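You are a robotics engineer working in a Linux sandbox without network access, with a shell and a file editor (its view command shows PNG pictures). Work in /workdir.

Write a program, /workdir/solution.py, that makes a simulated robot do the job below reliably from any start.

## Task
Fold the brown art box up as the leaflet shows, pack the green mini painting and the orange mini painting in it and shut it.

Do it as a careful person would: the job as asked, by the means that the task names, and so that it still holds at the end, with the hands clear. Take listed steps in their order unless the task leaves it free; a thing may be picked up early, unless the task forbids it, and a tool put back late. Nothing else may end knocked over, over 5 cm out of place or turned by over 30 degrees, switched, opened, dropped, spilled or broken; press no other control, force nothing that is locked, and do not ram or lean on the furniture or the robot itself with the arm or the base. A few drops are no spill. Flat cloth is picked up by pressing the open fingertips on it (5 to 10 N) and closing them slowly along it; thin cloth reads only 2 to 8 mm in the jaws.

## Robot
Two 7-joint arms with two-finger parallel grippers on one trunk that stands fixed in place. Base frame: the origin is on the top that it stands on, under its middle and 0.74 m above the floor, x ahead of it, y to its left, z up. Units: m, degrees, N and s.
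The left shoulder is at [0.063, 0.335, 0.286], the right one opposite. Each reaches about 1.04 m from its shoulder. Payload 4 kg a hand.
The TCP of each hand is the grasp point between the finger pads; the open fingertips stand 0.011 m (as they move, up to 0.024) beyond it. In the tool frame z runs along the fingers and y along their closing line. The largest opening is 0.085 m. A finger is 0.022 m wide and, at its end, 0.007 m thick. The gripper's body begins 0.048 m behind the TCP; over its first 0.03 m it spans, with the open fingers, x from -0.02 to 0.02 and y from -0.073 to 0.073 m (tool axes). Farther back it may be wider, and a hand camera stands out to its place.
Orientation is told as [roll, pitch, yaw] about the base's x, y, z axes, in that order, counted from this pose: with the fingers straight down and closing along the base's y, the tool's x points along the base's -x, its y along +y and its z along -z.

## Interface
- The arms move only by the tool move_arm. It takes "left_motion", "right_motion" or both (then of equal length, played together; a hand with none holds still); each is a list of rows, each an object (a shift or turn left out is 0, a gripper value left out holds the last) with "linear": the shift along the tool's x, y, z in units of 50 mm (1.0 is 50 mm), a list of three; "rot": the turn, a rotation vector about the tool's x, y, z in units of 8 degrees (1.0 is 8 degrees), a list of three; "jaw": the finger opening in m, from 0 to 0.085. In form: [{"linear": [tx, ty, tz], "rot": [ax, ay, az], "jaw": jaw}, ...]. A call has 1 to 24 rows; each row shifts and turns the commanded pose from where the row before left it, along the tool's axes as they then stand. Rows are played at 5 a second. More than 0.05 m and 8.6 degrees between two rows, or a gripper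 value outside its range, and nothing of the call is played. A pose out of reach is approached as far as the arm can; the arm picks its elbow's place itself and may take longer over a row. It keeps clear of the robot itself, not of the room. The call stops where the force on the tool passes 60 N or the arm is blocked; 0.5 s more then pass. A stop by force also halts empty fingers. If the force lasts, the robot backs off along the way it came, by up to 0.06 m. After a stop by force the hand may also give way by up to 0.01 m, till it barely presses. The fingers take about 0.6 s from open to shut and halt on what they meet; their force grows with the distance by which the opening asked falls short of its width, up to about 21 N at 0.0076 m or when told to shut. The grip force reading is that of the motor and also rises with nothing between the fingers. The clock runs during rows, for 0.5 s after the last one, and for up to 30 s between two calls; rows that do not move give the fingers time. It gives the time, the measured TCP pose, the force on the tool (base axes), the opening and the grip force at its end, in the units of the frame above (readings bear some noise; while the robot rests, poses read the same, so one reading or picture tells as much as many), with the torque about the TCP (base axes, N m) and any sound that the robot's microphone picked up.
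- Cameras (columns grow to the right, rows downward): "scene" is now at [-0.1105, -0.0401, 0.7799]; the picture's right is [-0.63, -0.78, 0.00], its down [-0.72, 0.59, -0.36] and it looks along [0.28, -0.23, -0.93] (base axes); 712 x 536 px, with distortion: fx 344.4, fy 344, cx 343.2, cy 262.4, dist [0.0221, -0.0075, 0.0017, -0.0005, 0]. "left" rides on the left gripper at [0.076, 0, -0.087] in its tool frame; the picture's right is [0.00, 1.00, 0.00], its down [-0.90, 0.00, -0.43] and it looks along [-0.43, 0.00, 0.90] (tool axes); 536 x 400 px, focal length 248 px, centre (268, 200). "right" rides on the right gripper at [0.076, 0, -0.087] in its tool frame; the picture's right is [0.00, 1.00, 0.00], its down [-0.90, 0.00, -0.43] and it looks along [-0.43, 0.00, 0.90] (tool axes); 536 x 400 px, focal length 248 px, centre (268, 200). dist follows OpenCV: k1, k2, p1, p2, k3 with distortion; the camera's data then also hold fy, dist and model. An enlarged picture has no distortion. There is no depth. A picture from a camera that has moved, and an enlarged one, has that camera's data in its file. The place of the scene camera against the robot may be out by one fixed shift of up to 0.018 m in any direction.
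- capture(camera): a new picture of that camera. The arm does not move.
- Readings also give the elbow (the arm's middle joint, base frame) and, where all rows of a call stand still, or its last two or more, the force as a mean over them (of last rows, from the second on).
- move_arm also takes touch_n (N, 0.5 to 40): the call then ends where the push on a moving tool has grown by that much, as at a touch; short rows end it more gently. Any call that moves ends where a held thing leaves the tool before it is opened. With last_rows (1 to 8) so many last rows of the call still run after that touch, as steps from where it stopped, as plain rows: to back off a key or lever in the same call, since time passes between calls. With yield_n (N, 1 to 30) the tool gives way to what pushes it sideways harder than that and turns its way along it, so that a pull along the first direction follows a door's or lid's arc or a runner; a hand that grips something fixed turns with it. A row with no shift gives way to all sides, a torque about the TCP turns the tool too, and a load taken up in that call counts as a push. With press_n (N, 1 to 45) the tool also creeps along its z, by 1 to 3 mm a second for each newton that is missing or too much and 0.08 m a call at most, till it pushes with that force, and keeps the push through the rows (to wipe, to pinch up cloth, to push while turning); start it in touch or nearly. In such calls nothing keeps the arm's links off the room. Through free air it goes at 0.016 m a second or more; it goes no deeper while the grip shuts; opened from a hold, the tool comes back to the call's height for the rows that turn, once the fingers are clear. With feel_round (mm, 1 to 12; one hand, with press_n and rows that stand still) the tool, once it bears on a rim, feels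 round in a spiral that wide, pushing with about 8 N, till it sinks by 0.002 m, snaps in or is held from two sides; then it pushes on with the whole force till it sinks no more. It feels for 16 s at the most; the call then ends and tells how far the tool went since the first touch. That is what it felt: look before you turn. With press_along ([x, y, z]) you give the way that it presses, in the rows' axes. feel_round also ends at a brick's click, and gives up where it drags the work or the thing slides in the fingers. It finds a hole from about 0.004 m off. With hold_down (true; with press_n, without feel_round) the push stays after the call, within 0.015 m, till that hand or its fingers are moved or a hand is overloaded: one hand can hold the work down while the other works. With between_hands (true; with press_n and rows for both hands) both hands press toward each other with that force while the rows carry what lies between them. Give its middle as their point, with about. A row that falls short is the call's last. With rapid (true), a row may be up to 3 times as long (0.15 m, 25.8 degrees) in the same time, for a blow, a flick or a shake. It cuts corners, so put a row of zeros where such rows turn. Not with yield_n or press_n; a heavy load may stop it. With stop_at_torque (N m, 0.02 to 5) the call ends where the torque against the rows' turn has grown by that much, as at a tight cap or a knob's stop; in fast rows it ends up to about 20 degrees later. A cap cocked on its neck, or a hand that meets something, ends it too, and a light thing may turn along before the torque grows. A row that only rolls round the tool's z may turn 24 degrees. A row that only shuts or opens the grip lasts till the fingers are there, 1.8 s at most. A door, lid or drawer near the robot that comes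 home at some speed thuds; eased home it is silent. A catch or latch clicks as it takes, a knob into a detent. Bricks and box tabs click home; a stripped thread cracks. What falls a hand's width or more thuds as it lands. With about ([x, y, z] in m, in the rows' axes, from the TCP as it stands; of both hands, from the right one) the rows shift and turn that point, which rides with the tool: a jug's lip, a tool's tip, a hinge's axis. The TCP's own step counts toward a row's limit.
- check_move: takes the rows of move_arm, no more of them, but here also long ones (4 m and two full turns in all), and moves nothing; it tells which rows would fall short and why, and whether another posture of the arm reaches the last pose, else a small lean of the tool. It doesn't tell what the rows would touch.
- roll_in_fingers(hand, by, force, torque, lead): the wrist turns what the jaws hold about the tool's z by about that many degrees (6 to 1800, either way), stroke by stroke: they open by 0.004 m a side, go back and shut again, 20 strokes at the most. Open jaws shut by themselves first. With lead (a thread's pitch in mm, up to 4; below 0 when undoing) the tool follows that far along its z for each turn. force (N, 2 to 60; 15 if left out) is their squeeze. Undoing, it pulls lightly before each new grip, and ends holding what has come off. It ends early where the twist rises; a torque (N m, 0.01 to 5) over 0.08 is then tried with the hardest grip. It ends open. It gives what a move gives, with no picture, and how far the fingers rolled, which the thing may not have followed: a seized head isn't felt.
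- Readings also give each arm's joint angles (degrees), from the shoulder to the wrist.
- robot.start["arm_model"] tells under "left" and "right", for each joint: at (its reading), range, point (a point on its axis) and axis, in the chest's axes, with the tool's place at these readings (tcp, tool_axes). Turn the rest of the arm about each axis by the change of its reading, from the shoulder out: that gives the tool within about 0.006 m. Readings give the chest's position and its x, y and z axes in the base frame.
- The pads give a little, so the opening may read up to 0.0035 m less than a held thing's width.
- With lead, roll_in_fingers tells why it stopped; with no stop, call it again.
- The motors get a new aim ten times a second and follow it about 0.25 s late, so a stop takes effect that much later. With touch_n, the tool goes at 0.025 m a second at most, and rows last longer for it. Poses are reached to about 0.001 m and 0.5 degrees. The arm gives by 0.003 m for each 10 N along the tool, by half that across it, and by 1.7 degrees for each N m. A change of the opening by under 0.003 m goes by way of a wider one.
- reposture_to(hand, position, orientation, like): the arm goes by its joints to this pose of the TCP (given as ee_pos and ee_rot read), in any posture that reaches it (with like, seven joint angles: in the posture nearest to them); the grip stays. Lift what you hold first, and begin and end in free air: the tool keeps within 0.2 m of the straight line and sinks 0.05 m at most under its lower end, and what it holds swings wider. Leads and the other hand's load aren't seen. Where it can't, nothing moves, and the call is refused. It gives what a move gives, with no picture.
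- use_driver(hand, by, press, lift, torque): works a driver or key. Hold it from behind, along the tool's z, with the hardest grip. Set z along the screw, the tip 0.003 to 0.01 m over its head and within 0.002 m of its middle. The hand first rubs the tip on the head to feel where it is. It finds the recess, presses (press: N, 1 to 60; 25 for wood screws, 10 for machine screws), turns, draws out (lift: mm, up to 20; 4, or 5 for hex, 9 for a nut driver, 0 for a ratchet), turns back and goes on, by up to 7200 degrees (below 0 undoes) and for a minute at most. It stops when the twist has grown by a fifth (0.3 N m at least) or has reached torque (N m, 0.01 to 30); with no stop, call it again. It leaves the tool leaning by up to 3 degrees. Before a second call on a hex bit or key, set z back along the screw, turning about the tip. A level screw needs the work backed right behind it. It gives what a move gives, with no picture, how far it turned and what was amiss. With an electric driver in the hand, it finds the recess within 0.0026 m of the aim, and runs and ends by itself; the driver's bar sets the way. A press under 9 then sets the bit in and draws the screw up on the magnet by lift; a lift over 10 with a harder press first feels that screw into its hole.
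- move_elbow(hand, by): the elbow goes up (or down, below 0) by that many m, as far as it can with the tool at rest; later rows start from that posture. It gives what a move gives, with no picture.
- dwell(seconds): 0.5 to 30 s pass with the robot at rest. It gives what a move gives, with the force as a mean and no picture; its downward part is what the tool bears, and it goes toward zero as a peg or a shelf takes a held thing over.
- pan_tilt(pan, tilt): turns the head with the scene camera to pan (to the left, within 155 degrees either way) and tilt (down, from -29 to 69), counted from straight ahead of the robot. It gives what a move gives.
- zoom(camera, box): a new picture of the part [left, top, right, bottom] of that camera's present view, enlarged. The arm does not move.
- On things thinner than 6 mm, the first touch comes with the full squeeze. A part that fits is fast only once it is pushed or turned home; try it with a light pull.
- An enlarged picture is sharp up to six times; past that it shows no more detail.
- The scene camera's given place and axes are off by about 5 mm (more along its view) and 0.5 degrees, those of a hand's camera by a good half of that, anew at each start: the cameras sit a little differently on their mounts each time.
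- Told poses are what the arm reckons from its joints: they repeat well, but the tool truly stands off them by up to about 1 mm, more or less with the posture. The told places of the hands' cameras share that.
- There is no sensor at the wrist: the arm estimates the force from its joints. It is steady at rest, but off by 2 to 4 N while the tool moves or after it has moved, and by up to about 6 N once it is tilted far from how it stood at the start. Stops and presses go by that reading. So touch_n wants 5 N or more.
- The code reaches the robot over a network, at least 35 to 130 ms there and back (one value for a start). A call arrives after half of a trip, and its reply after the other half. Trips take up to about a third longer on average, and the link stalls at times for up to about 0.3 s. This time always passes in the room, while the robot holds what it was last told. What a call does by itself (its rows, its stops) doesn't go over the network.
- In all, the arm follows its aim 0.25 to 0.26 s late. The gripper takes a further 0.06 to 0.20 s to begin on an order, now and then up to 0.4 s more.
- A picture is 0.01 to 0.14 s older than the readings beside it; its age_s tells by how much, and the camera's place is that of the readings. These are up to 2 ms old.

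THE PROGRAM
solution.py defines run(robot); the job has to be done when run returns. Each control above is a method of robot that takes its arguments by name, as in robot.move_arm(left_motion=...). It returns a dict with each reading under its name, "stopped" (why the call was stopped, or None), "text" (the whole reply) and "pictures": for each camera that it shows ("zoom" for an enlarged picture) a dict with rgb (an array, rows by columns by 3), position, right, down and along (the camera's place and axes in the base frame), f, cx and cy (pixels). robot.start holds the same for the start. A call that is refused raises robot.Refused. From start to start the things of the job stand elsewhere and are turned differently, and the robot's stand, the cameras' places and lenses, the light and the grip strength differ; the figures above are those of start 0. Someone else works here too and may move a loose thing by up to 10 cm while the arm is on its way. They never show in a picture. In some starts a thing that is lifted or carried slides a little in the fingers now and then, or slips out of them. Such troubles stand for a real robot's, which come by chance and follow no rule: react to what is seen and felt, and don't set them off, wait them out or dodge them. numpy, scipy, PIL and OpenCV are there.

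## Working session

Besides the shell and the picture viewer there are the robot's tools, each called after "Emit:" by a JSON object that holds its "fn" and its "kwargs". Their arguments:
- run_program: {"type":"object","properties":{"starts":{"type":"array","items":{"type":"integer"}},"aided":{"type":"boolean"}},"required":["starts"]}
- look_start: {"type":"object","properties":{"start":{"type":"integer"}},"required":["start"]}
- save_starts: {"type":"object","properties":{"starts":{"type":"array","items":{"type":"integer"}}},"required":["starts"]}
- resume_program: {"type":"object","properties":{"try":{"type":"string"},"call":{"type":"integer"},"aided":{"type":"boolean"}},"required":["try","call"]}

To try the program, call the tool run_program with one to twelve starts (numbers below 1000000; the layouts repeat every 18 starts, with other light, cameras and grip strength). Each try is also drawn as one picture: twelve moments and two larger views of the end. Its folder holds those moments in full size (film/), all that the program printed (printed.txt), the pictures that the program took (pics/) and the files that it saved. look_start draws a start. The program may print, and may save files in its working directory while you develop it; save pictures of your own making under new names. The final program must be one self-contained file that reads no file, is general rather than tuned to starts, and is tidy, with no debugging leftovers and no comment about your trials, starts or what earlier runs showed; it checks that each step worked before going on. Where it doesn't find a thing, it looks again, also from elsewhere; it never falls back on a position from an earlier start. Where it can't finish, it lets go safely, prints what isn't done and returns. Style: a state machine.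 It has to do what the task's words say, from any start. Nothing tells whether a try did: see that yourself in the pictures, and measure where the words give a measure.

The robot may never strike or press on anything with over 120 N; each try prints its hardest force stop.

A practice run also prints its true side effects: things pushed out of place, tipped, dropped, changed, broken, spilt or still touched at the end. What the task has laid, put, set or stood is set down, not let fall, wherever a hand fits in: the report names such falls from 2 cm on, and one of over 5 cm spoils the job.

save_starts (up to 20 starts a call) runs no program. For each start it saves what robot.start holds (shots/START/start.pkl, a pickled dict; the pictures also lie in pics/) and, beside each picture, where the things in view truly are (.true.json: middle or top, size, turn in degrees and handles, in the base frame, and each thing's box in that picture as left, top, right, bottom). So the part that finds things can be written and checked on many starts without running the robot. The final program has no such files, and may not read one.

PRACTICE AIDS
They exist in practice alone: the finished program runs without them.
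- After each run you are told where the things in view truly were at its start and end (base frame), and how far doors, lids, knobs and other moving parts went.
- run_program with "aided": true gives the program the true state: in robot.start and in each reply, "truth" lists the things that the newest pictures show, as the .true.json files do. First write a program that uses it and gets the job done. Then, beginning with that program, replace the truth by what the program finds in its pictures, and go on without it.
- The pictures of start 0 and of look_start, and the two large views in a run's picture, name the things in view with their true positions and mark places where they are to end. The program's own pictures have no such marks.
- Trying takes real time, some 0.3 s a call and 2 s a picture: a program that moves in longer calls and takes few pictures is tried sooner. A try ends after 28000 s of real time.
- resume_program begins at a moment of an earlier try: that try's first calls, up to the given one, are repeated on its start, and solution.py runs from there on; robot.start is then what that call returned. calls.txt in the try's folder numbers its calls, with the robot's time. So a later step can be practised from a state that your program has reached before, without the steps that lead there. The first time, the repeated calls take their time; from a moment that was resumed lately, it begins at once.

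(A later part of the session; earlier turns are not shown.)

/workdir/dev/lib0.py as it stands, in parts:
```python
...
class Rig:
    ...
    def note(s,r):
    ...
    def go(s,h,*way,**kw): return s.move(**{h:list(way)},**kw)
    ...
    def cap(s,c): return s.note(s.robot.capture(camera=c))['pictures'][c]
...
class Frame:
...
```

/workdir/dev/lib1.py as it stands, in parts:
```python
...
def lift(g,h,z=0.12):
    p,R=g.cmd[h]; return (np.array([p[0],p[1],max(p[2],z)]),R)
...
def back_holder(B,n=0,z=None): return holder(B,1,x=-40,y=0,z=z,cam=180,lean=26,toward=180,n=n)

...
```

```bash
cd /workdir; ls; ls dev; ls runs | tail -5; cat dev/lib0.py; cat dev/lib1.py
```

```text
__pycache__
dev
pics
runs
shots
solution.py
start0
chk.py
fake.py
kin.py
lib0.py
lib1.py
mont.py
pic.py
pr.sh
run.sh
022_start10
023_start10
024_start10
025_start10
026_start10
import numpy as np, cv2, json, pickle
from scipy.spatial.transform import Rotation as Rot, Slerp
R0=np.diag([-1.,1.,-1.])
def rpy2R(r): return Rot.from_euler('xyz',r,degrees=True).as_matrix()@R0
def R2rpy(R): return Rot.from_matrix(R@R0).as_euler('xyz',degrees=True)
def rot(axis,deg):
    a=np.array(axis,float); return Rot.from_rotvec(a/np.linalg.norm(a)*np.radians(deg)).as_matrix()
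X,Y,Z=np.eye(3)
np.set_printoptions(precision=4,suppress=True,linewidth=200)
KNOWN={'taken','stopped','text','time_s','pictures','truth','chest position','chest axes','head pan, tilt','arm_model'}
class Rig:
    def __init__(s,robot):
        s.robot=robot; s.r=robot.start; s.truth={}; s.cmd={}; s.jaw={}
        for h in('left','right'): s.sync(h); s.jaw[h]=None
        s.note(s.r)
    def note(s,r):
        if 'left_ee_pos' in r: s.r=r
        for t in r.get('truth',[]) or []: s.truth[t['name'].replace('brown art box ','')]=t
        s.last=r
        for l in r['text'].split('\n'):
            if l and l.split(':')[0] not in r and l!='taken' and 'cx and cy' not in l: print('  >>',l)
        for k in r:
            if k not in KNOWN and "cx and cy" not in k and not k.startswith(('left_','right_','left joints','right joints')): print('  >>>',k,r[k])
        return r
    def meas(s,h): return np.array(s.r[h+'_ee_pos']),rpy2R(s.r[h+'_ee_rot'])
    def sync(s,h): s.cmd[h]=s.meas(h)
    def rows(s,h,poses):
        p,R=s.cmd[h]; out=[]
        for q,Q,j in poses:
            row={'linear':list(map(float,R.T@(q-p)/0.05)),'rot':list(map(float,np.degrees(Rot.from_matrix(R.T@Q).as_rotvec())/8))}
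            if j is not None: row['jaw']=float(j); s.jaw[h]=j
            out.append(row); p,R=q,Q
        s.cmd[h]=(p,R); return out
    def dense(s,h,way,step=0.04,ang=8):
        p,R=s.cmd[h]; out=[]
        for w in way:
            q,Q,j=(list(w)+[None,None])[:3]
            q=p if q is None else np.array(q,float); Q=R if Q is None else Q
            rv=Rot.from_matrix(R.T@Q).as_rotvec()
            n=max(1,int(np.ceil(max(np.linalg.norm(q-p)/step,np.degrees(np.linalg.norm(rv))/ang)-1e-6)))
            for i in range(1,n+1): out.append((p+(q-p)*i/n,R@Rot.from_rotvec(rv*i/n).as_matrix(),j))
            p,R=q,Q
        return out
    def move(s,left=None,right=None,step=0.04,ang=8,soft=False,**kw):
        P={h:s.dense(h,w,step,ang) for h,w in(('left',left),('right',right)) if w}
        n=max(map(len,P.values()))
        for h in P: P[h]+= [P[h][-1]]*(n-len(P[h]))
        i=0
        while i<n:
            r=s.note(s.robot.move_arm(**{h+'_motion':s.rows(h,P[h][i:i+24]) for h in P},**kw))
            if r['stopped'] or 'out of reach' in r['text']:
                print('STOPPED',r['stopped'])
                was=dict(s.cmd)
                for h in was: s.sync(h)
                if r['stopped'] and 'left the tool' in r['stopped']:
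                    i+=int(r['stopped'].split('row ')[1].split()[0])-1
                    rest={h:P[h][i:] if h in P else [was[h]] for h in was}
                    return s.move(**rest,soft=soft,**kw)
                if 'touch_n' not in kw and not soft: raise RuntimeError('stopped')
                break
            i+=24
        return r
    def go(s,h,*way,**kw): return s.move(**{h:list(way)},**kw)
    def show(s,tag='',hs=('left','right')):
        o=f"{tag}"
        for h in hs:
            p,R=s.meas(h)
            o+=f" | {h[0]} e={np.round((p-s.cmd[h][0])*1000,1)} da={np.degrees(Rot.from_matrix(R@s.cmd[h][1].T).magnitude()):.1f} F={s.r[h+'_wrist_force']} w={s.r[h+'_grip_width']}"
        print(o)
    def cap(s,c): return s.note(s.robot.capture(camera=c))['pictures'][c]
    def angles(s,tag=''):
        T={t['name'].replace('brown art box ',''):t for t in s.last.get('truth',[])}
        b=T.get('brown art box')
        print(tag,'ANG',' '.join(f"{''.join(w[0] for w in k.split())}={v['now']}" for k,v in sorted(T.items()) if 'now' in v and abs(v['now'])>0.5), b and (b['centre'],b['yaw'],b['tilt']))
class Frame:
    def __init__(s,c,yaw): s.c=np.array([c[0],c[1],0.]); s.yaw=yaw; s.R=rot(Z,yaw)
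    def p(s,x,y,z): return s.c+s.R@np.array([x,y,z])/1000
    def inv(s,p): return s.R.T@(np.array(p)-s.c)*1000
    def ori(s,cam,lean=0,toward=0):
        "camera side at azimuth cam; hand leans (wrist) toward azimuth toward"
        t=np.radians(toward)
        return s.R@rot([-np.sin(t),np.cos(t),0],lean)@rot(Z,cam+180)@R0
def tip(p,R,j=None,off=(0,0,24)):
    return (np.array(p)-R@np.array(off)/1000,R,j)
def tframe(g):
    b=g.truth['brown art box']; T=g.truth
    return Frame(b['centre'],b['yaw']-90)
def repo(g,h,pose,like=None):
    kw={} if like is None else {'like':[float(x) for x in like]}
    r=g.note(g.robot.reposture_to(hand=h,position=[float(x) for x in pose[0]],orientation=[float(x) for x in R2rpy(pose[1])],**kw))
    g.cmd[h]=(np.array(pose[0]),pose[1]); return r

def chk(g,**way):
    sv=dict(g.cmd),dict(g.jaw)
    P={h:[(np.array(w[0]),w[1],None) for w in way[h]] for h in way}
    r=g.robot.check_move(**{h+'_motion':g.rows(h,P[h]) for h in P})
    g.cmd,g.jaw=sv
    return r['text']

def low(R,hx=11,hy=7.3):
    "how far the lowest corner of the shut fingertip lies under the tip's middle (mm)"
    return abs(R[2,0])*hx+abs(R[2,1])*hy
def hold(g,h,n=20):
    R=g.cmd[h][1]
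    r=g.note(g.robot.move_arm(**{h+'_motion':[{'linear':[0,0,0]}]*3},press_n=n,press_along=list(map(float,R.T@-Z)),hold_down=True))
    g.sync(h); return r
HAND={1:'left',-1:'right'}
def cs(a): return np.cos(np.radians(a)),np.sin(np.radians(a))
def ext(w): return np.interp(w,[0,20,40,60,85],[24,23.3,21.3,17.8,11])
def at(B,xyz,R,w=0,off=(0,0)):
    "pose with the point off (tool x,y in mm) of the fingertips' plane at xyz of the box"
    return (B.p(*xyz)-R@np.array([off[0],off[1],ext(w)])/1000,R,w/1000)
def lift(g,h,z=0.12):
    p,R=g.cmd[h]; return (np.array([p[0],p[1],max(p[2],z)]),R)
def holder(B,s,x=10,y=44,z=None,cam=80,lean=17,toward=80,n=0):
    R=B.ori(cam*s,lean,toward*s)
    p,R,w=at(B,(x,y*s,3+low(R)+(2 if not n else 0) if z is None else z),R)
    return (p-Z*n/3000,R,w)
def wait(g,t): g.note(g.robot.dwell(seconds=t))
def look(g,h,tag=''): g.cap(h); g.angles(tag)
def raise_side(g,B,s,over=5):
    h,o=HAND[s],HAND[-s]; V=B.ori(90*s); L=B.ori(90*s,15,90*s)
    lead=lambda y,z,R: at(B,(0,y*s,z),R,0,(-11,0))
    arc=lambda a,r,R,dz=0: lead(76.5+r*cs(a)[0],dz+r*cs(a)[1],R)
    g.move(**{o:[holder(B,-s,z=70),holder(B,-s)],h:[lead(127,70,V),lead(127,8,V)]})
    g.go(o,holder(B,-s,n=28),step=0.004)
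    g.go(h,lead(127,-0.5,V),lead(113.5,-0.5,V),step=0.005); g.show('push')
    g.go(h,*[arc(a,37,V,-0.5) for a in range(5,61,5)]); g.show('60')
    def on(a,r=35,d=0):
        c,sn=cs(a); return lead(76.5+r*c+(1.5-d)*sn,1.5+r*sn-(1.5-d)*c,B.ori(90*s,min(15,(a-60)/3),90*s))
    W=[on(a) for a in range(70,143,8)]
    g.go(h,*W,on(150,36),on(150,37,2.5),on(150,37,over)); wait(g,5); g.show('over'); look(g,h)
    g.go(h,*W[::-1],lead(110,70,V)); look(g,h,'rest')
def fold_ear(g,B,s,e,over=152):
    h=HAND[s]; lean=18 if (s,e)==(-1,-1) else 0; R=B.ori(0,lean,0); z=24
    def pose(x,y,w,z=z):
        "working finger's pad face at y, its middle at x"
        return at(B,(x*e,(y+w/2)*s,z),R,w)
    def on(a,r=33,w=52):
        c,sn=cs(a); back=12.5*np.clip((100-a)/20,0,1)
        return (63.3+r*c+1.5*sn+11+np.tan(np.radians(lean))*18*np.clip((120-a)/30,0,1),76.5-r*sn+1.5*c+back,w)
    x0=on(-52)
    g.go(h,pose(*x0,z=70),pose(*x0))
    W=[pose(*on(a)) for a in range(-40,81,15)]+[pose(*on(a,r,w)) for a,r,w in((92,33,48),(104,34,44),(115,36,44))]
    reach=24; c,sn=cs(180-over); yi=78-reach*sn/c-1.5/c; mid=(79.5+yi)/2; x=63.3-reach+11
    W+=[pose(x,45,41)]+[pose(x,79.5-w,w) for w in(35,30,25,21,79.5-yi,79.5-yi)]
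    g.go(h,*W); g.show('ear',[h]); look(g,h)
    wait(g,4)
    g.go(h,pose(x,yi,79.5-yi,z=50),pose(x,yi,79.5-yi,z=70),step=0.012); look(g,h,'rest')
def drag(g,B,h,d,x=20):
    R=B.ori(-90)
    g.go(h,(B.p(x,0,50),R,0.085),(B.p(x,0,9.7),R))
    g.go(h,(B.p(x+d[0],d[1],9.7),R),step=0.01); g.go(h,(B.p(x+d[0],d[1],70),R))
def dir2(a): return np.array(cs(a))
def chain(t1,beta):
    H2=np.array([66.5,1.5])+43.2*dir2(t1)
    return H2,H2+6.7*dir2(t1+min(90,0.8*beta))
def curl_pose(B,t1,beta,lean,r=32):
    H3=chain(t1,beta)[1]; n=dir2(t1+beta-90)
    q=H3+r*dir2(t1+beta)+n*(1.5+11*abs(n@dir2(-lean)))
    return at(B,(q[0],-15,q[1]),B.ori(0,lean,0))
def unhold(g,h,z=0.1):
    g.go(h,lift(g,h,z)); g.sync(h)
def resume_held(g,h,d):
    p,R=g.meas(h); g.cmd[h]=(p-np.array([0,0,d]),R)
def back_holder(B,n=0,z=None): return holder(B,1,x=-40,y=0,z=z,cam=180,lean=26,toward=180,n=n)

CURL=[(0,0,35,26),(15,5,35,26),(30,10,35,26),(45,12,35,26),(60,12,33,26),(75,12,30,26),(88,15,25,26),(89,35,22,26),(89,55,20,27),(89,75,18,29),(89,95,18,32),(89,110,18,35),(89,125,18,37),(89,135,18,38)]

def straddle(B,ox,oz,lean,w):
    "the outer finger's tip edge at ox, oz"
    R=B.ori(-90,lean,0)
    return at(B,(ox-w/2*cs(lean)[0],0,oz+w/2*cs(lean)[1]),R,w)
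def rock(B,lean,w,jaw=None,depth=26,dz=0):
    "the outer pad on the front wall's top corner"
    p,R,_=straddle(B,68-depth*cs(lean)[1],45+dz-depth*cs(lean)[0],lean,w)
    return (p,R,(w if jaw is None else jaw)/1000)
def fold_flat(g,B,h,hinge,az,L,hold,over=150,extra=3,tilt=0):
    "hinge: x,y; az: the flap's outward direction; hold: (hand, f(n,z))"
    F=Frame(B.p(*hinge,0),B.yaw+az); o,hp=hold
    T=F.R@rot(X,tilt)@F.R.T; dz=6.5*abs(cs(tilt)[1])
    lead=lambda x,z,lean=0: at(F,(x,0,z+dz),T@F.ori(0,lean,0),0,(-11,0))
    def on(a,r,d=0):
        c,sn=cs(a); return lead(r*c+(1.5-d)*sn,1.5+r*sn-(1.5-d)*c,min(15,(a-60)/3))
    g.move(**{o:[hp(z=70),hp()],h:[lead(L+8,70),lead(L+8,8)]})
    g.go(o,hp(n=30),step=0.004)
    g.go(h,lead(L+8,-0.5),lead(L-6,-0.5),step=0.005); g.show('push')
    g.go(h,*[lead((L-6)*cs(a)[0],(L-6)*cs(a)[1]-0.5) for a in range(5,61,5)]); g.show('60'); look(g,h)
    W=[on(a,L-8) for a in range(70,143,8)]
    g.go(h,*W,on(over,L-7),on(over,L-7,extra)); wait(g,5); g.show('over'); look(g,h)
    g.go(h,*W[::-1],lead(L-10,70)); look(g,h,'rest')
def presser(B,x,y,cam,lean,toward):
    R=B.ori(cam,lean,toward)
    def f(z=None,n=0):
        p,_,w=at(B,(x,y,3+low(R)+(0 if n else 2) if z is None else z),R)
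        return (p-Z*n/3000,R,w)
    return f
def shift_box(g,B,B2,h='right'):
    P=lambda F,z,w:at(F,(63.2,0,z),F.ori(-90),w)
    g.go(h,P(B,70,30),P(B,18,30)); g.go(h,P(B,18,0)); g.show('grip',[h])
    g.go(h,P(B2,18,0),step=0.012,ang=4); g.go(h,P(B2,18,30)); g.go(h,P(B2,70,30))
```

```bash
cd /workdir; tail -60 solution.py; echo ------; cat dev/run.sh; cat dev/pr.sh; cat dev/fake.py; cat /tmp/t.py
```

```text
def curl_pose(B,t1,beta,lean,r=32):
    H3=chain(t1,beta)[1]; n=dir2(t1+beta-90)
    q=H3+r*dir2(t1+beta)+n*(1.5+11*abs(n@dir2(-lean)))
    return at(B,(q[0],-15,q[1]),B.ori(0,lean,0))
def unhold(g,h,z=0.1):
    g.go(h,lift(g,h,z)); g.sync(h)
def resume_held(g,h,d):
    p,R=g.meas(h); g.cmd[h]=(p-np.array([0,0,d]),R)
def back_holder(B,n=0,z=None): return holder(B,1,x=-40,y=0,z=z,cam=180,lean=26,toward=180,n=n)

CURL=[(0,0,35,26),(15,5,35,26),(30,10,35,26),(45,12,35,26),(60,12,33,26),(75,12,30,26),(88,15,25,26),(89,35,22,26),(89,55,20,27),(89,75,18,29),(89,95,18,32),(89,110,18,35),(89,125,18,37),(89,135,18,38)]

def straddle(B,ox,oz,lean,w):
    "the outer finger's tip edge at ox, oz"
    R=B.ori(-90,lean,0)
    return at(B,(ox-w/2*cs(lean)[0],0,oz+w/2*cs(lean)[1]),R,w)
def rock(B,lean,w,jaw=None,depth=26,dz=0):
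    "the outer pad on the front wall's top corner"
    p,R,_=straddle(B,68-depth*cs(lean)[1],45+dz-depth*cs(lean)[0],lean,w)
    return (p,R,(w if jaw is None else jaw)/1000)
def fold_flat(g,B,h,hinge,az,L,hold,over=150,extra=3,tilt=0):
    "hinge: x,y; az: the flap's outward direction; hold: (hand, f(n,z))"
    F=Frame(B.p(*hinge,0),B.yaw+az); o,hp=hold
    T=F.R@rot(X,tilt)@F.R.T; dz=6.5*abs(cs(tilt)[1])
    lead=lambda x,z,lean=0: at(F,(x,0,z+dz),T@F.ori(0,lean,0),0,(-11,0))
    def on(a,r,d=0):
        c,sn=cs(a); return lead(r*c+(1.5-d)*sn,1.5+r*sn-(1.5-d)*c,min(15,(a-60)/3))
    g.move(**{o:[hp(z=70),hp()],h:[lead(L+8,70),lead(L+8,8)]})
    g.go(o,hp(n=30),step=0.004)
    g.go(h,lead(L+8,-0.5),lead(L-6,-0.5),step=0.005); g.show('push')
    g.go(h,*[lead((L-6)*cs(a)[0],(L-6)*cs(a)[1]-0.5) for a in range(5,61,5)]); g.show('60'); look(g,h)
    W=[on(a,L-8) for a in range(70,143,8)]
    g.go(h,*W,on(over,L-7),on(over,L-7,extra)); wait(g,5); g.show('over'); look(g,h)
    g.go(h,*W[::-1],lead(L-10,70)); look(g,h,'rest')
def presser(B,x,y,cam,lean,toward):
    R=B.ori(cam,lean,toward)
    def f(z=None,n=0):
        p,_,w=at(B,(x,y,3+low(R)+(0 if n else 2) if z is None else z),R)
        return (p-Z*n/3000,R,w)
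    return f
def shift_box(g,B,B2,h='right'):
    P=lambda F,z,w:at(F,(63.2,0,z),F.ori(-90),w)
    g.go(h,P(B,70,30),P(B,18,30)); g.go(h,P(B,18,0)); g.show('grip',[h])
    g.go(h,P(B2,18,0),step=0.012,ang=4); g.go(h,P(B2,18,30)); g.go(h,P(B2,70,30))

def run(robot):
    g=Rig(robot); B=Frame([0.315,-0.123],-2)
    R=B.ori(-90)
    g.go('right',at(B,(62,0,60),R)); g.go('right',at(B,(62,0,50),R))
    for z in(46,43,40):
        g.go('right',at(B,(62,0,z),R),step=0.003); g.show(z,['right']); look(g,'right')
    g.go('right',at(B,(62,0,70),R)); look(g,'right')
    unhold(g,'left'); g.go('left',*[at(B,(-80,110,90),B.ori(a)) for a in(-90,0,80)])
    B2=Frame([0.36,-0.10],0); shift_box(g,B,B2); look(g,'right'); B=tframe(g) if g.truth else B2
    fold_flat(g,B,'left',(-175,72.3),90,34.7,('right',presser(B,-160,-35,-45,25,-35)))
    g.go('right',lift(g,'right',0.09))
    fold_flat(g,B,'right',(-168,-72.3),-90,34.7,('left',presser(B,-175,36,80,17,80)),tilt=-22)
    g.go('left',lift(g,'left',0.09))
    g.go('left',*[at(B,(-230,60,90),B.ori(a)) for a in(0,-90,-175)])
    fold_flat(g,B,'left',(-232,0),180,36,('right',presser(B,-140,0,0,22,0)),over=160)
------
#!/bin/bash
# usage: dev/run.sh libs... < body
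cd /workdir; (for f in "$@"; do cat dev/$f.py; echo; done; cat) > solution.py; python3 -m py_compile solution.py
#!/bin/bash
d=$(ls -d /workdir/runs/* | tail -1); echo $d; cat $d/printed.txt | cut -c1-${1:-330}
"dry run: plays a program's rows kinematically, reports reach and hand clearance per call"
import sys,pickle,json,glob,importlib.util,traceback; sys.path.insert(0,'/workdir/dev')
from chk import *
from lib0 import rpy2R,R2rpy,Rot
class Refused(Exception): pass
class Fake:
    Refused=Refused
    def __init__(s,start=10,poses=None,quiet=False):
        s.start=pickle.load(open(f'/workdir/shots/{start}/start.pkl','rb')); s.start['text']=''
        s.P={h:[np.array(s.start[h+'_ee_pos']),rpy2R(s.start[h+'_ee_rot']),0.085] for h in('left','right')}
        s.q={h:np.radians(s.start[h+'_joint angles']) for h in s.P}; s.t=0; s.n=0; s.quiet=quiet
        if poses:
            for h in poses: s.P[h]=list(poses[h]); s.q[h]=solve(h,poses[h])[0]
        s.start.update(s.reply())
    def reply(s):
        r={'stopped':None,'text':'','time_s':s.t,'pictures':s.start['pictures'],'truth':[]}
        for h in s.P:
            r[h+'_ee_pos']=list(s.P[h][0]); r[h+'_ee_rot']=list(R2rpy(s.P[h][1])); r[h+'_wrist_force']=[0,0,0]; r[h+'_grip_width']=s.P[h][2]; r[h+'_ft_torque']=[0,0,0]
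            r[h+'_joint angles']=list(np.degrees(s.q[h])); r[h+'_grasp_force']=0
        return r
    def move_arm(s,left_motion=None,right_motion=None,**kw):
        M={'left':left_motion,'right':right_motion}; n=len(left_motion or right_motion); G=[];Q={h:[] for h in M};E={h:0 for h in M};F=[];Zm=[]
        for i in range(n):
            PP={}
            for h in M:
                if M[h]:
                    w=M[h][i]; p,R,j=s.P[h]
                    s.P[h]=[p+R@np.array(w.get('linear',[0,0,0]))*0.05,R@Rot.from_rotvec(np.radians(np.array(w.get('rot',[0,0,0]))*8)).as_matrix(),w.get('jaw',j)]
            if i%3 and i<n-1: continue
            for h in M:
                q,e,P=solve(h,s.P[h],s.q[h]); q=s.q[h]+(q-s.q[h]+np.pi)%(2*np.pi)-np.pi; s.q[h]=q; Q[h].append(np.degrees(q)); E[h]=max(E[h],e); PP[h]=P
                Zm.append((cloud(s.P[h][2]*1000)[1]@s.P[h][1].T+s.P[h][0])[:,2].min()*1000)
            G.append(gap(s.P['left'],s.P['right']))
            F.append(min(seg(PP['left'][a],PP['left'][b],PP['right'][c],PP['right'][d]) for a,b in((3,5),(5,6)) for c,d in((3,5),(5,6)))*1000-100)
        s.t+=0.2*n+0.5; s.n+=1
        fr=[f for f in traceback.extract_stack() if 'solution' in f.filename and f.name not in('move','go','note')][-1]
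        o=f'{s.n:3d} t{s.t:4.0f} {fr.name}:{fr.lineno} n{n} gap {min(G):.0f} arms {min(F):.0f} z {min(Zm):.0f}'; bad=min(G)<12 or min(F)<15
        for h in M:
            q=np.array(Q[h]); o+=f" | {h[0]} e{E[h]*1000:.0f} j4 {q[:,3].min():.0f}..{q[:,3].max():.0f} j6 {q[:,5].min():.0f}..{q[:,5].max():.0f} j7 {q[:,6].min():.0f}..{q[:,6].max():.0f}"
            bad|=E[h]>0.002 or q[:,3].max()>143 or q[:,3].min()<15 or abs(q[:,5]).max()>112 or abs(q[:,6]).max()>165
        if bad or not s.quiet: print(o+(' <<<<' if bad else ''))
        return s.reply()
    def dwell(s,seconds): s.t+=seconds; return s.reply()
    def capture(s,camera): return s.reply()
    def pan_tilt(s,**k): return s.reply()
def load():
    sp=importlib.util.spec_from_file_location('solution','/workdir/solution.py'); m=importlib.util.module_from_spec(sp); sp.loader.exec_module(m); return m
import sys; sys.path.insert(0,'/workdir/dev')
from fake import *
m=load(); B=m.Frame([0.315,-0.121],-2)
m.Rig.show=m.Rig.angles=lambda *a:0
f=Fake(10,{'right':m.straddle(B,76,80,0,30),'left':m.back_holder(B)})
m.run(f)
```

Emit:
{"fn": "resume_program", "kwargs": {"try": "026_start10", "call": 113, "aided": true}}

```text
start 10: the program ran to its end; ended at 287 s after 53 calls; force stops 0; side effects: art box lid is still touched; picture: runs/027_start10/film.png
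truly, at the start (base frame, m): brown art box middle [0.206, -0.118, 0.002], turned 89.0 degrees; green mini painting middle [0.229, -0.307, 0.008], turned 177.0 degrees; brown art box inside top [0.204, -0.118, 0.003], turned 89.0 degrees; orange mini painting middle [0.141, 0.145, 0.008], turned 171.0 degrees; brown art box right front ear middle [0.298, -0.022, 0.002], turned to -0.0 degrees (shut 90.0, open 0.0); brown art box inner wall middle [0.344, -0.121, 0.002], turned to 0.0 degrees (shut 90.0, open 0.0); brown art box wall top middle [0.319, -0.12, 0.002], turned to -0.0 degrees (shut 90.0, open 0.0); brown art box front wall middle [0.294, -0.12, 0.002], turned to -0.0 degrees (shut 90.0, open 0.0); brown art box right side middle [0.208, -0.02, 0.002], turned to 0.0 degrees (shut 90.0, open 0.0); brown art box left front ear middle [0.295, -0.218, 0.002], turned to -0.0 degrees (shut 90.0, open 0.0); brown art box left side middle [0.204, -0.216, 0.002], turned to 0.0 degrees (shut 90.0, open 0.0); brown art box right back ear middle [0.12, -0.019, 0.002], turned to 0.0 degrees (shut 90.0, open 0.0); brown art box back wall middle [0.118, -0.116, 0.002], turned to -0.0 degrees (shut 90.0, open 0.0); brown art box left back ear middle [0.117, -0.214, 0.002], turned to 0.0 degrees (shut 90.0, open 0.0); brown art box right lid wing middle [0.034, -0.027, 0.002], turned to 0.0 degrees (shut 90.0, open 0.0); brown art box lid middle [0.035, -0.115, 0.002], turned to -0.0 degrees (shut 90.0, open 0.0)
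truly, at the end (base frame, m): brown art box middle [0.36, -0.099, 0.002], turned 90.0 degrees; green mini painting middle [0.229, -0.307, 0.008], turned 177.0 degrees; orange mini painting middle [0.141, 0.145, 0.008], turned 171.0 degrees; brown art box lid middle [0.189, -0.099, 0.001], turned to 0.2 degrees (shut 90.0, open 0.0); brown art box back wall middle [0.272, -0.099, 0.001], turned to -0.1 degrees (shut 90.0, open 0.0); brown art box right lid wing middle [0.186, -0.027, 0.017], turned to 89.4 degrees (shut 90.0, open 0.0); brown art box lid flap middle [0.13, -0.099, 0.018], turned to 96.7 degrees (shut 90.0, open 0.0); brown art box left lid wing middle [0.186, -0.172, 0.017], turned to 87.5 degrees (shut 90.0, open 0.0); brown art box left back ear middle [0.297, -0.152, 0.024], turned to 88.7 degrees (shut 90.0, open 0.0); brown art box right back ear middle [0.297, -0.046, 0.024], turned to 90.8 degrees (shut 90.0, open 0.0); brown art box left side middle [0.36, -0.176, 0.023], turned to 88.4 degrees (shut 90.0, open 0.0); brown art box right side middle [0.36, -0.021, 0.023], turned to 87.3 degrees (shut 90.0, open 0.0); box leaflet middle [-0.183, -0.158, 0.133], turned 90.0 degrees
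truly, parts that move: brown art box right front ear turns from 90 (shut) to 0 (open) degrees: -0 at the start, -0 to 90.3 on the way, 87.5 at the end; brown art box inner wall turns from 90 (shut) to 0 (open) degrees: 0 at the start, 0 to 109.7 on the way, 64.1 at the end; brown art box wall top turns from 90 (shut) to 0 (open) degrees: -0 at the start, -0 to 97.4 on the way, 54.1 at the end; brown art box front wall turns from 90 (shut) to 0 (open) degrees: -0 at the start, -0 to 90.6 on the way, 52.2 at the end; brown art box right side turns from 90 (shut) to 0 (open) degrees: 0 at the start, 0 to 90 on the way, 87.3 at the end; brown art box left front ear turns from 90 (shut) to 0 (open) degrees: -0 at the start, -0 to 90 on the way, 89.5 at the end; brown art box left side turns from 90 (shut) to 0 (open) degrees: 0 at the start, 0 to 90 on the way, 88.4 at the end; brown art box right back ear turns from 90 (shut) to 0 (open) degrees: 0 at the start, 0 to 91 on the way, 90.8 at the end
 18.5] w=0.0
 ANG fw=89.5 iw=107.1 lbe=88.8 lfe=89.5 ls=88.7 rbe=91.0 rfe=89.5 rs=88.1 wt=70.3 ([0.315, -0.123, 0.002], 88.0, 0)
 ANG fw=89.6 iw=107.3 lbe=88.8 lfe=89.6 ls=88.7 rbe=91.0 rfe=89.5 rs=88.1 wt=70.1 ([0.315, -0.123, 0.002], 88.0, 0)
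grip | r e=[-0.4 -0.4 -0.1] da=0.4 F=[1.9, -0.4, -0.4] w=0.0093
 ANG fw=89.7 iw=108.2 lbe=88.7 lfe=89.6 ls=88.7 rbe=90.9 rfe=89.6 rs=88.2 wt=70.0 ([0.359, -0.099, 0.002], 90.0, 0)
push | l e=[0.4 5.2 0.6] da=0.7 F=[0.1, 10.9, 7.0] w=0.0 | r e=[ 0.4 -0.4  8.5] da=0.3 F=[-0.4, -0.4, 27.5] w=0.0
60 | l e=[-1.1  9.2 -0.1] da=1.4 F=[-2.4, 15.8, 6.7] w=0.0 | r e=[ 0.1 -1.4  8.6] da=0.5 F=[-0.3, -3.0, 27.5] w=0.0
 ANG iw=107.6 lbe=88.7 lfe=89.6 ls=88.7 rbe=90.9 rlw=41.3 rs=88.2 wt=70.0 ([0.359, -0.099, 0.002], 91.0, 0)
over | l e=[0.3 0.3 0.1] da=0.3 F=[-1.9, 2.8, 2.7] w=0.0 | r e=[ 0.2 -1.6  8.6] da=0.5 F=[-0.5, -3.6, 27.3] w=0.0
 ANG iw=106.2 lbe=88.7 lfe=89.5 ls=88.7 rbe=90.9 rlw=153.2 rs=88.1 wt=70.3 ([0.359, -0.099, 0.002], 91.0, 0)
rest ANG iw=105.8 lbe=88.7 lfe=89.5 ls=88.7 rbe=90.9 rlw=89.5 rs=88.1 wt=70.3 ([0.359, -0.099, 0.002], 91.0, 0)
push | l e=[0.6 0.7 9.3] da=0.4 F=[-3.3, 7.5, 24.5] w=0.0 | r e=[-0.9 -6.2  1. ] da=1.0 F=[1.0, -17.9, 1.6] w=0.0
60 | l e=[0.6 0.9 9.3] da=0.4 F=[-3.2, 8.1, 24.5] w=0.0 | r e=[-1.1 -4.2  4.1] da=0.9 F=[-0.5, -11.2, 10.0] w=0.0
 ANG iw=105.0 lbe=88.7 llw=55.9 ls=88.7 rbe=90.9 rfe=89.5 rlw=89.4 rs=88.1 wt=70.3 ([0.358, -0.099, 0.002], 90.0, 0)
over | l e=[0.6 0.7 9.3] da=0.4 F=[-3.1, 7.7, 24.2] w=0.0 | r e=[ 0.3 -0.9  1.4] da=0.1 F=[1.0, -1.5, 5.3] w=0.0
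 ANG fw=52.3 iw=64.1 lbe=88.7 llw=150.1 ls=88.4 rbe=90.8 rfe=87.5 rlw=89.4 rs=87.3 ([0.358, -0.099, 0.002], 90.0, 0)
rest ANG fw=52.3 iw=64.1 lbe=88.7 llw=87.5 ls=88.4 rbe=90.8 rfe=87.5 rlw=89.4 rs=87.3 ([0.358, -0.099, 0.002], 90.0, 0)
push | l e=[-5.7 -0.3  0.6] da=0.7 F=[-11.0, 0.0, 3.8] w=0.0 | r e=[-0.7 -0.8  9.2] da=0.3 F=[-1.6, -1.6, 25.1] w=0.0
60 | l e=[-2.6 -0.2  0.6] da=0.4 F=[-6.8, 0.5, 3.7] w=0.0 | r e=[ 1.  -0.4  9. ] da=0.1 F=[-0.4, -1.6, 25.1] w=0.0
 ANG fw=52.2 iw=64.1 lbe=88.7 llw=87.5 ls=88.4 lf=60.8 rfe=87.5 rlw=89.4 wt=54.1 ([0.36, -0.099, 0.002], 90.0, 0)
over | l e=[ 0.8 -0.5  0.5] da=0.2 F=[-3.8, -0.3, 4.3] w=0.0 | r e=[ 1.  -0.4  9. ] da=0.1 F=[-0.5, -1.5, 25.1] w=0.0
 ANG fw=52.2 iw=64.1 lbe=88.7 llw=87.5 ls=88.4 lf=164.8 rbe=90.8 rfe=87.5 rlw=89.4 wt=54.1 ([0.36, -0.099, 0.002], 90.0, 0)
rest ANG fw=52.2 iw=64.1 lbe=88.7 llw=87.5 ls=88.4 lf=96.7 rfe=87.5 rlw=89.4 wt=54.1 ([0.36, -0.099, 0.002], 90.0, 0)
```

```bash
cd /workdir; dev/pr.sh 250 | head -24; ls runs/027_start10/pics | head -40
```

```text
/workdir/runs/027_start10
46 | r e=[ 0.5 -0.3  1.7] da=0.4 F=[-1.2, -1.9, 6.7] w=0.0
 ANG fw=89.6 iw=107.5 lbe=88.8 lfe=89.6 ls=88.7 rbe=91.0 rfe=89.5 rs=88.1 wt=70.0 ([0.315, -0.123, 0.002], 88.0, 0)
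43 | r e=[ 0.8 -0.2  4.6] da=0.2 F=[-1.8, -2.8, 11.8] w=0.0
 ANG fw=89.6 iw=107.3 lbe=88.8 lfe=89.6 ls=88.7 rbe=91.0 rfe=89.5 rs=88.1 wt=70.1 ([0.315, -0.123, 0.002], 88.0, 0)
40 | r e=[ 0.8 -0.2  7.4] da=0.2 F=[-3.0, -3.8, 18.5] w=0.0
 ANG fw=89.5 iw=107.1 lbe=88.8 lfe=89.5 ls=88.7 rbe=91.0 rfe=89.5 rs=88.1 wt=70.3 ([0.315, -0.123, 0.002], 88.0, 0)
 ANG fw=89.6 iw=107.3 lbe=88.8 lfe=89.6 ls=88.7 rbe=91.0 rfe=89.5 rs=88.1 wt=70.1 ([0.315, -0.123, 0.002], 88.0, 0)
grip | r e=[-0.4 -0.4 -0.1] da=0.4 F=[1.9, -0.4, -0.4] w=0.0093
 ANG fw=89.7 iw=108.2 lbe=88.7 lfe=89.6 ls=88.7 rbe=90.9 rfe=89.6 rs=88.2 wt=70.0 ([0.359, -0.099, 0.002], 90.0, 0)
push | l e=[0.4 5.2 0.6] da=0.7 F=[0.1, 10.9, 7.0] w=0.0 | r e=[ 0.4 -0.4  8.5] da=0.3 F=[-0.4, -0.4, 27.5] w=0.0
60 | l e=[-1.1  9.2 -0.1] da=1.4 F=[-2.4, 15.8, 6.7] w=0.0 | r e=[ 0.1 -1.4  8.6] da=0.5 F=[-0.3, -3.0, 27.5] w=0.0
 ANG iw=107.6 lbe=88.7 lfe=89.6 ls=88.7 rbe=90.9 rlw=41.3 rs=88.2 wt=70.0 ([0.359, -0.099, 0.002], 91.0, 0)
over | l e=[0.3 0.3 0.1] da=0.3 F=[-1.9, 2.8, 2.7] w=0.0 | r e=[ 0.2 -1.6  8.6] da=0.5 F=[-0.5, -3.6, 27.3] w=0.0
 ANG iw=106.2 lbe=88.7 lfe=89.5 ls=88.7 rbe=90.9 rlw=153.2 rs=88.1 wt=70.3 ([0.359, -0.099, 0.002], 91.0, 0)
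rest ANG iw=105.8 lbe=88.7 lfe=89.5 ls=88.7 rbe=90.9 rlw=89.5 rs=88.1 wt=70.3 ([0.359, -0.099, 0.002], 91.0, 0)
push | l e=[0.6 0.7 9.3] da=0.4 F=[-3.3, 7.5, 24.5] w=0.0 | r e=[-0.9 -6.2  1. ] da=1.0 F=[1.0, -17.9, 1.6] w=0.0
60 | l e=[0.6 0.9 9.3] da=0.4 F=[-3.2, 8.1, 24.5] w=0.0 | r e=[-1.1 -4.2  4.1] da=0.9 F=[-0.5, -11.2, 10.0] w=0.0
 ANG iw=105.0 lbe=88.7 llw=55.9 ls=88.7 rbe=90.9 rfe=89.5 rlw=89.4 rs=88.1 wt=70.3 ([0.358, -0.099, 0.002], 90.0, 0)
over | l e=[0.6 0.7 9.3] da=0.4 F=[-3.1, 7.7, 24.2] w=0.0 | r e=[ 0.3 -0.9  1.4] da=0.1 F=[1.0, -1.5, 5.3] w=0.0
 ANG fw=52.3 iw=64.1 lbe=88.7 llw=150.1 ls=88.4 rbe=90.8 rfe=87.5 rlw=89.4 rs=87.3 ([0.358, -0.099, 0.002], 90.0, 0)
rest ANG fw=52.3 iw=64.1 lbe=88.7 llw=87.5 ls=88.4 rbe=90.8 rfe=87.5 rlw=89.4 rs=87.3 ([0.358, -0.099, 0.002], 90.0, 0)
push | l e=[-5.7 -0.3  0.6] da=0.7 F=[-11.0, 0.0, 3.8] w=0.0 | r e=[-0.7 -0.8  9.2] da=0.3 F=[-1.6, -1.6, 25.1] w=0.0
60 | l e=[-2.6 -0.2  0.6] da=0.4 F=[-6.8, 0.5, 3.7] w=0.0 | r e=[ 1.  -0.4  9. ] da=0.1 F=[-0.4, -1.6, 25.1] w=0.0
142_right.json
142_right.png
146_right.json
146_right.png
148_right.json
148_right.png
150_right.json
150_right.png
153_right.json
153_right.png
163_right.json
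163_right.png
169_left.json
169_left.png
172_left.json
172_left.png
175_left.json
175_left.png
181_right.json
181_right.png
185_right.json
185_right.png
187_right.json
187_right.png
196_left.json
196_left.png
200_left.json
200_left.png
202_left.json
202_left.png
```

View /workdir/runs/027_start10/film.png

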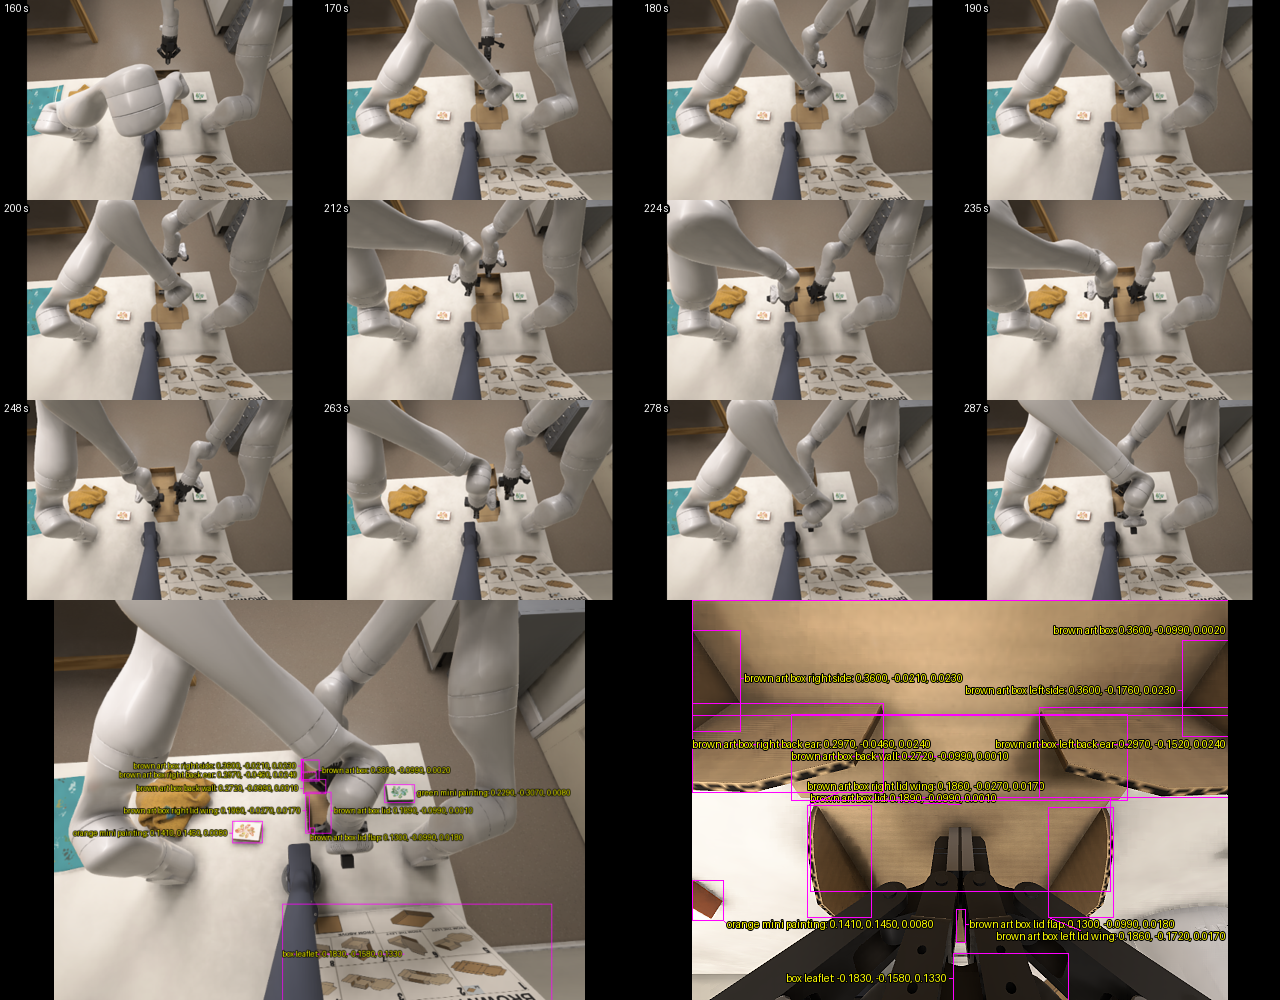

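```bash
cd /workdir; dev/run.sh lib0 lib1 <<'E'
def dump(g):
    for t in g.last.get('truth',[]):
        if any(k in t['name'] for k in('inner','wall top','front wall')) or t['name']=='brown art box': print({k:v for k,v in t.items() if k!='box'})
def run(robot):
    g=Rig(robot); B=Frame([0.315,-0.123],-2)
    g.go('right',lift(g,'right',0.12))
    g.go('left',back_holder(B,z=20))
    g.cap('left'); dump(g)
    g.note(robot.zoom(camera='left',box=[120,60,420,260]))
    g.note(robot.zoom(camera='left',box=[140,110,260,200]))
E
```

```text
(no output)
```

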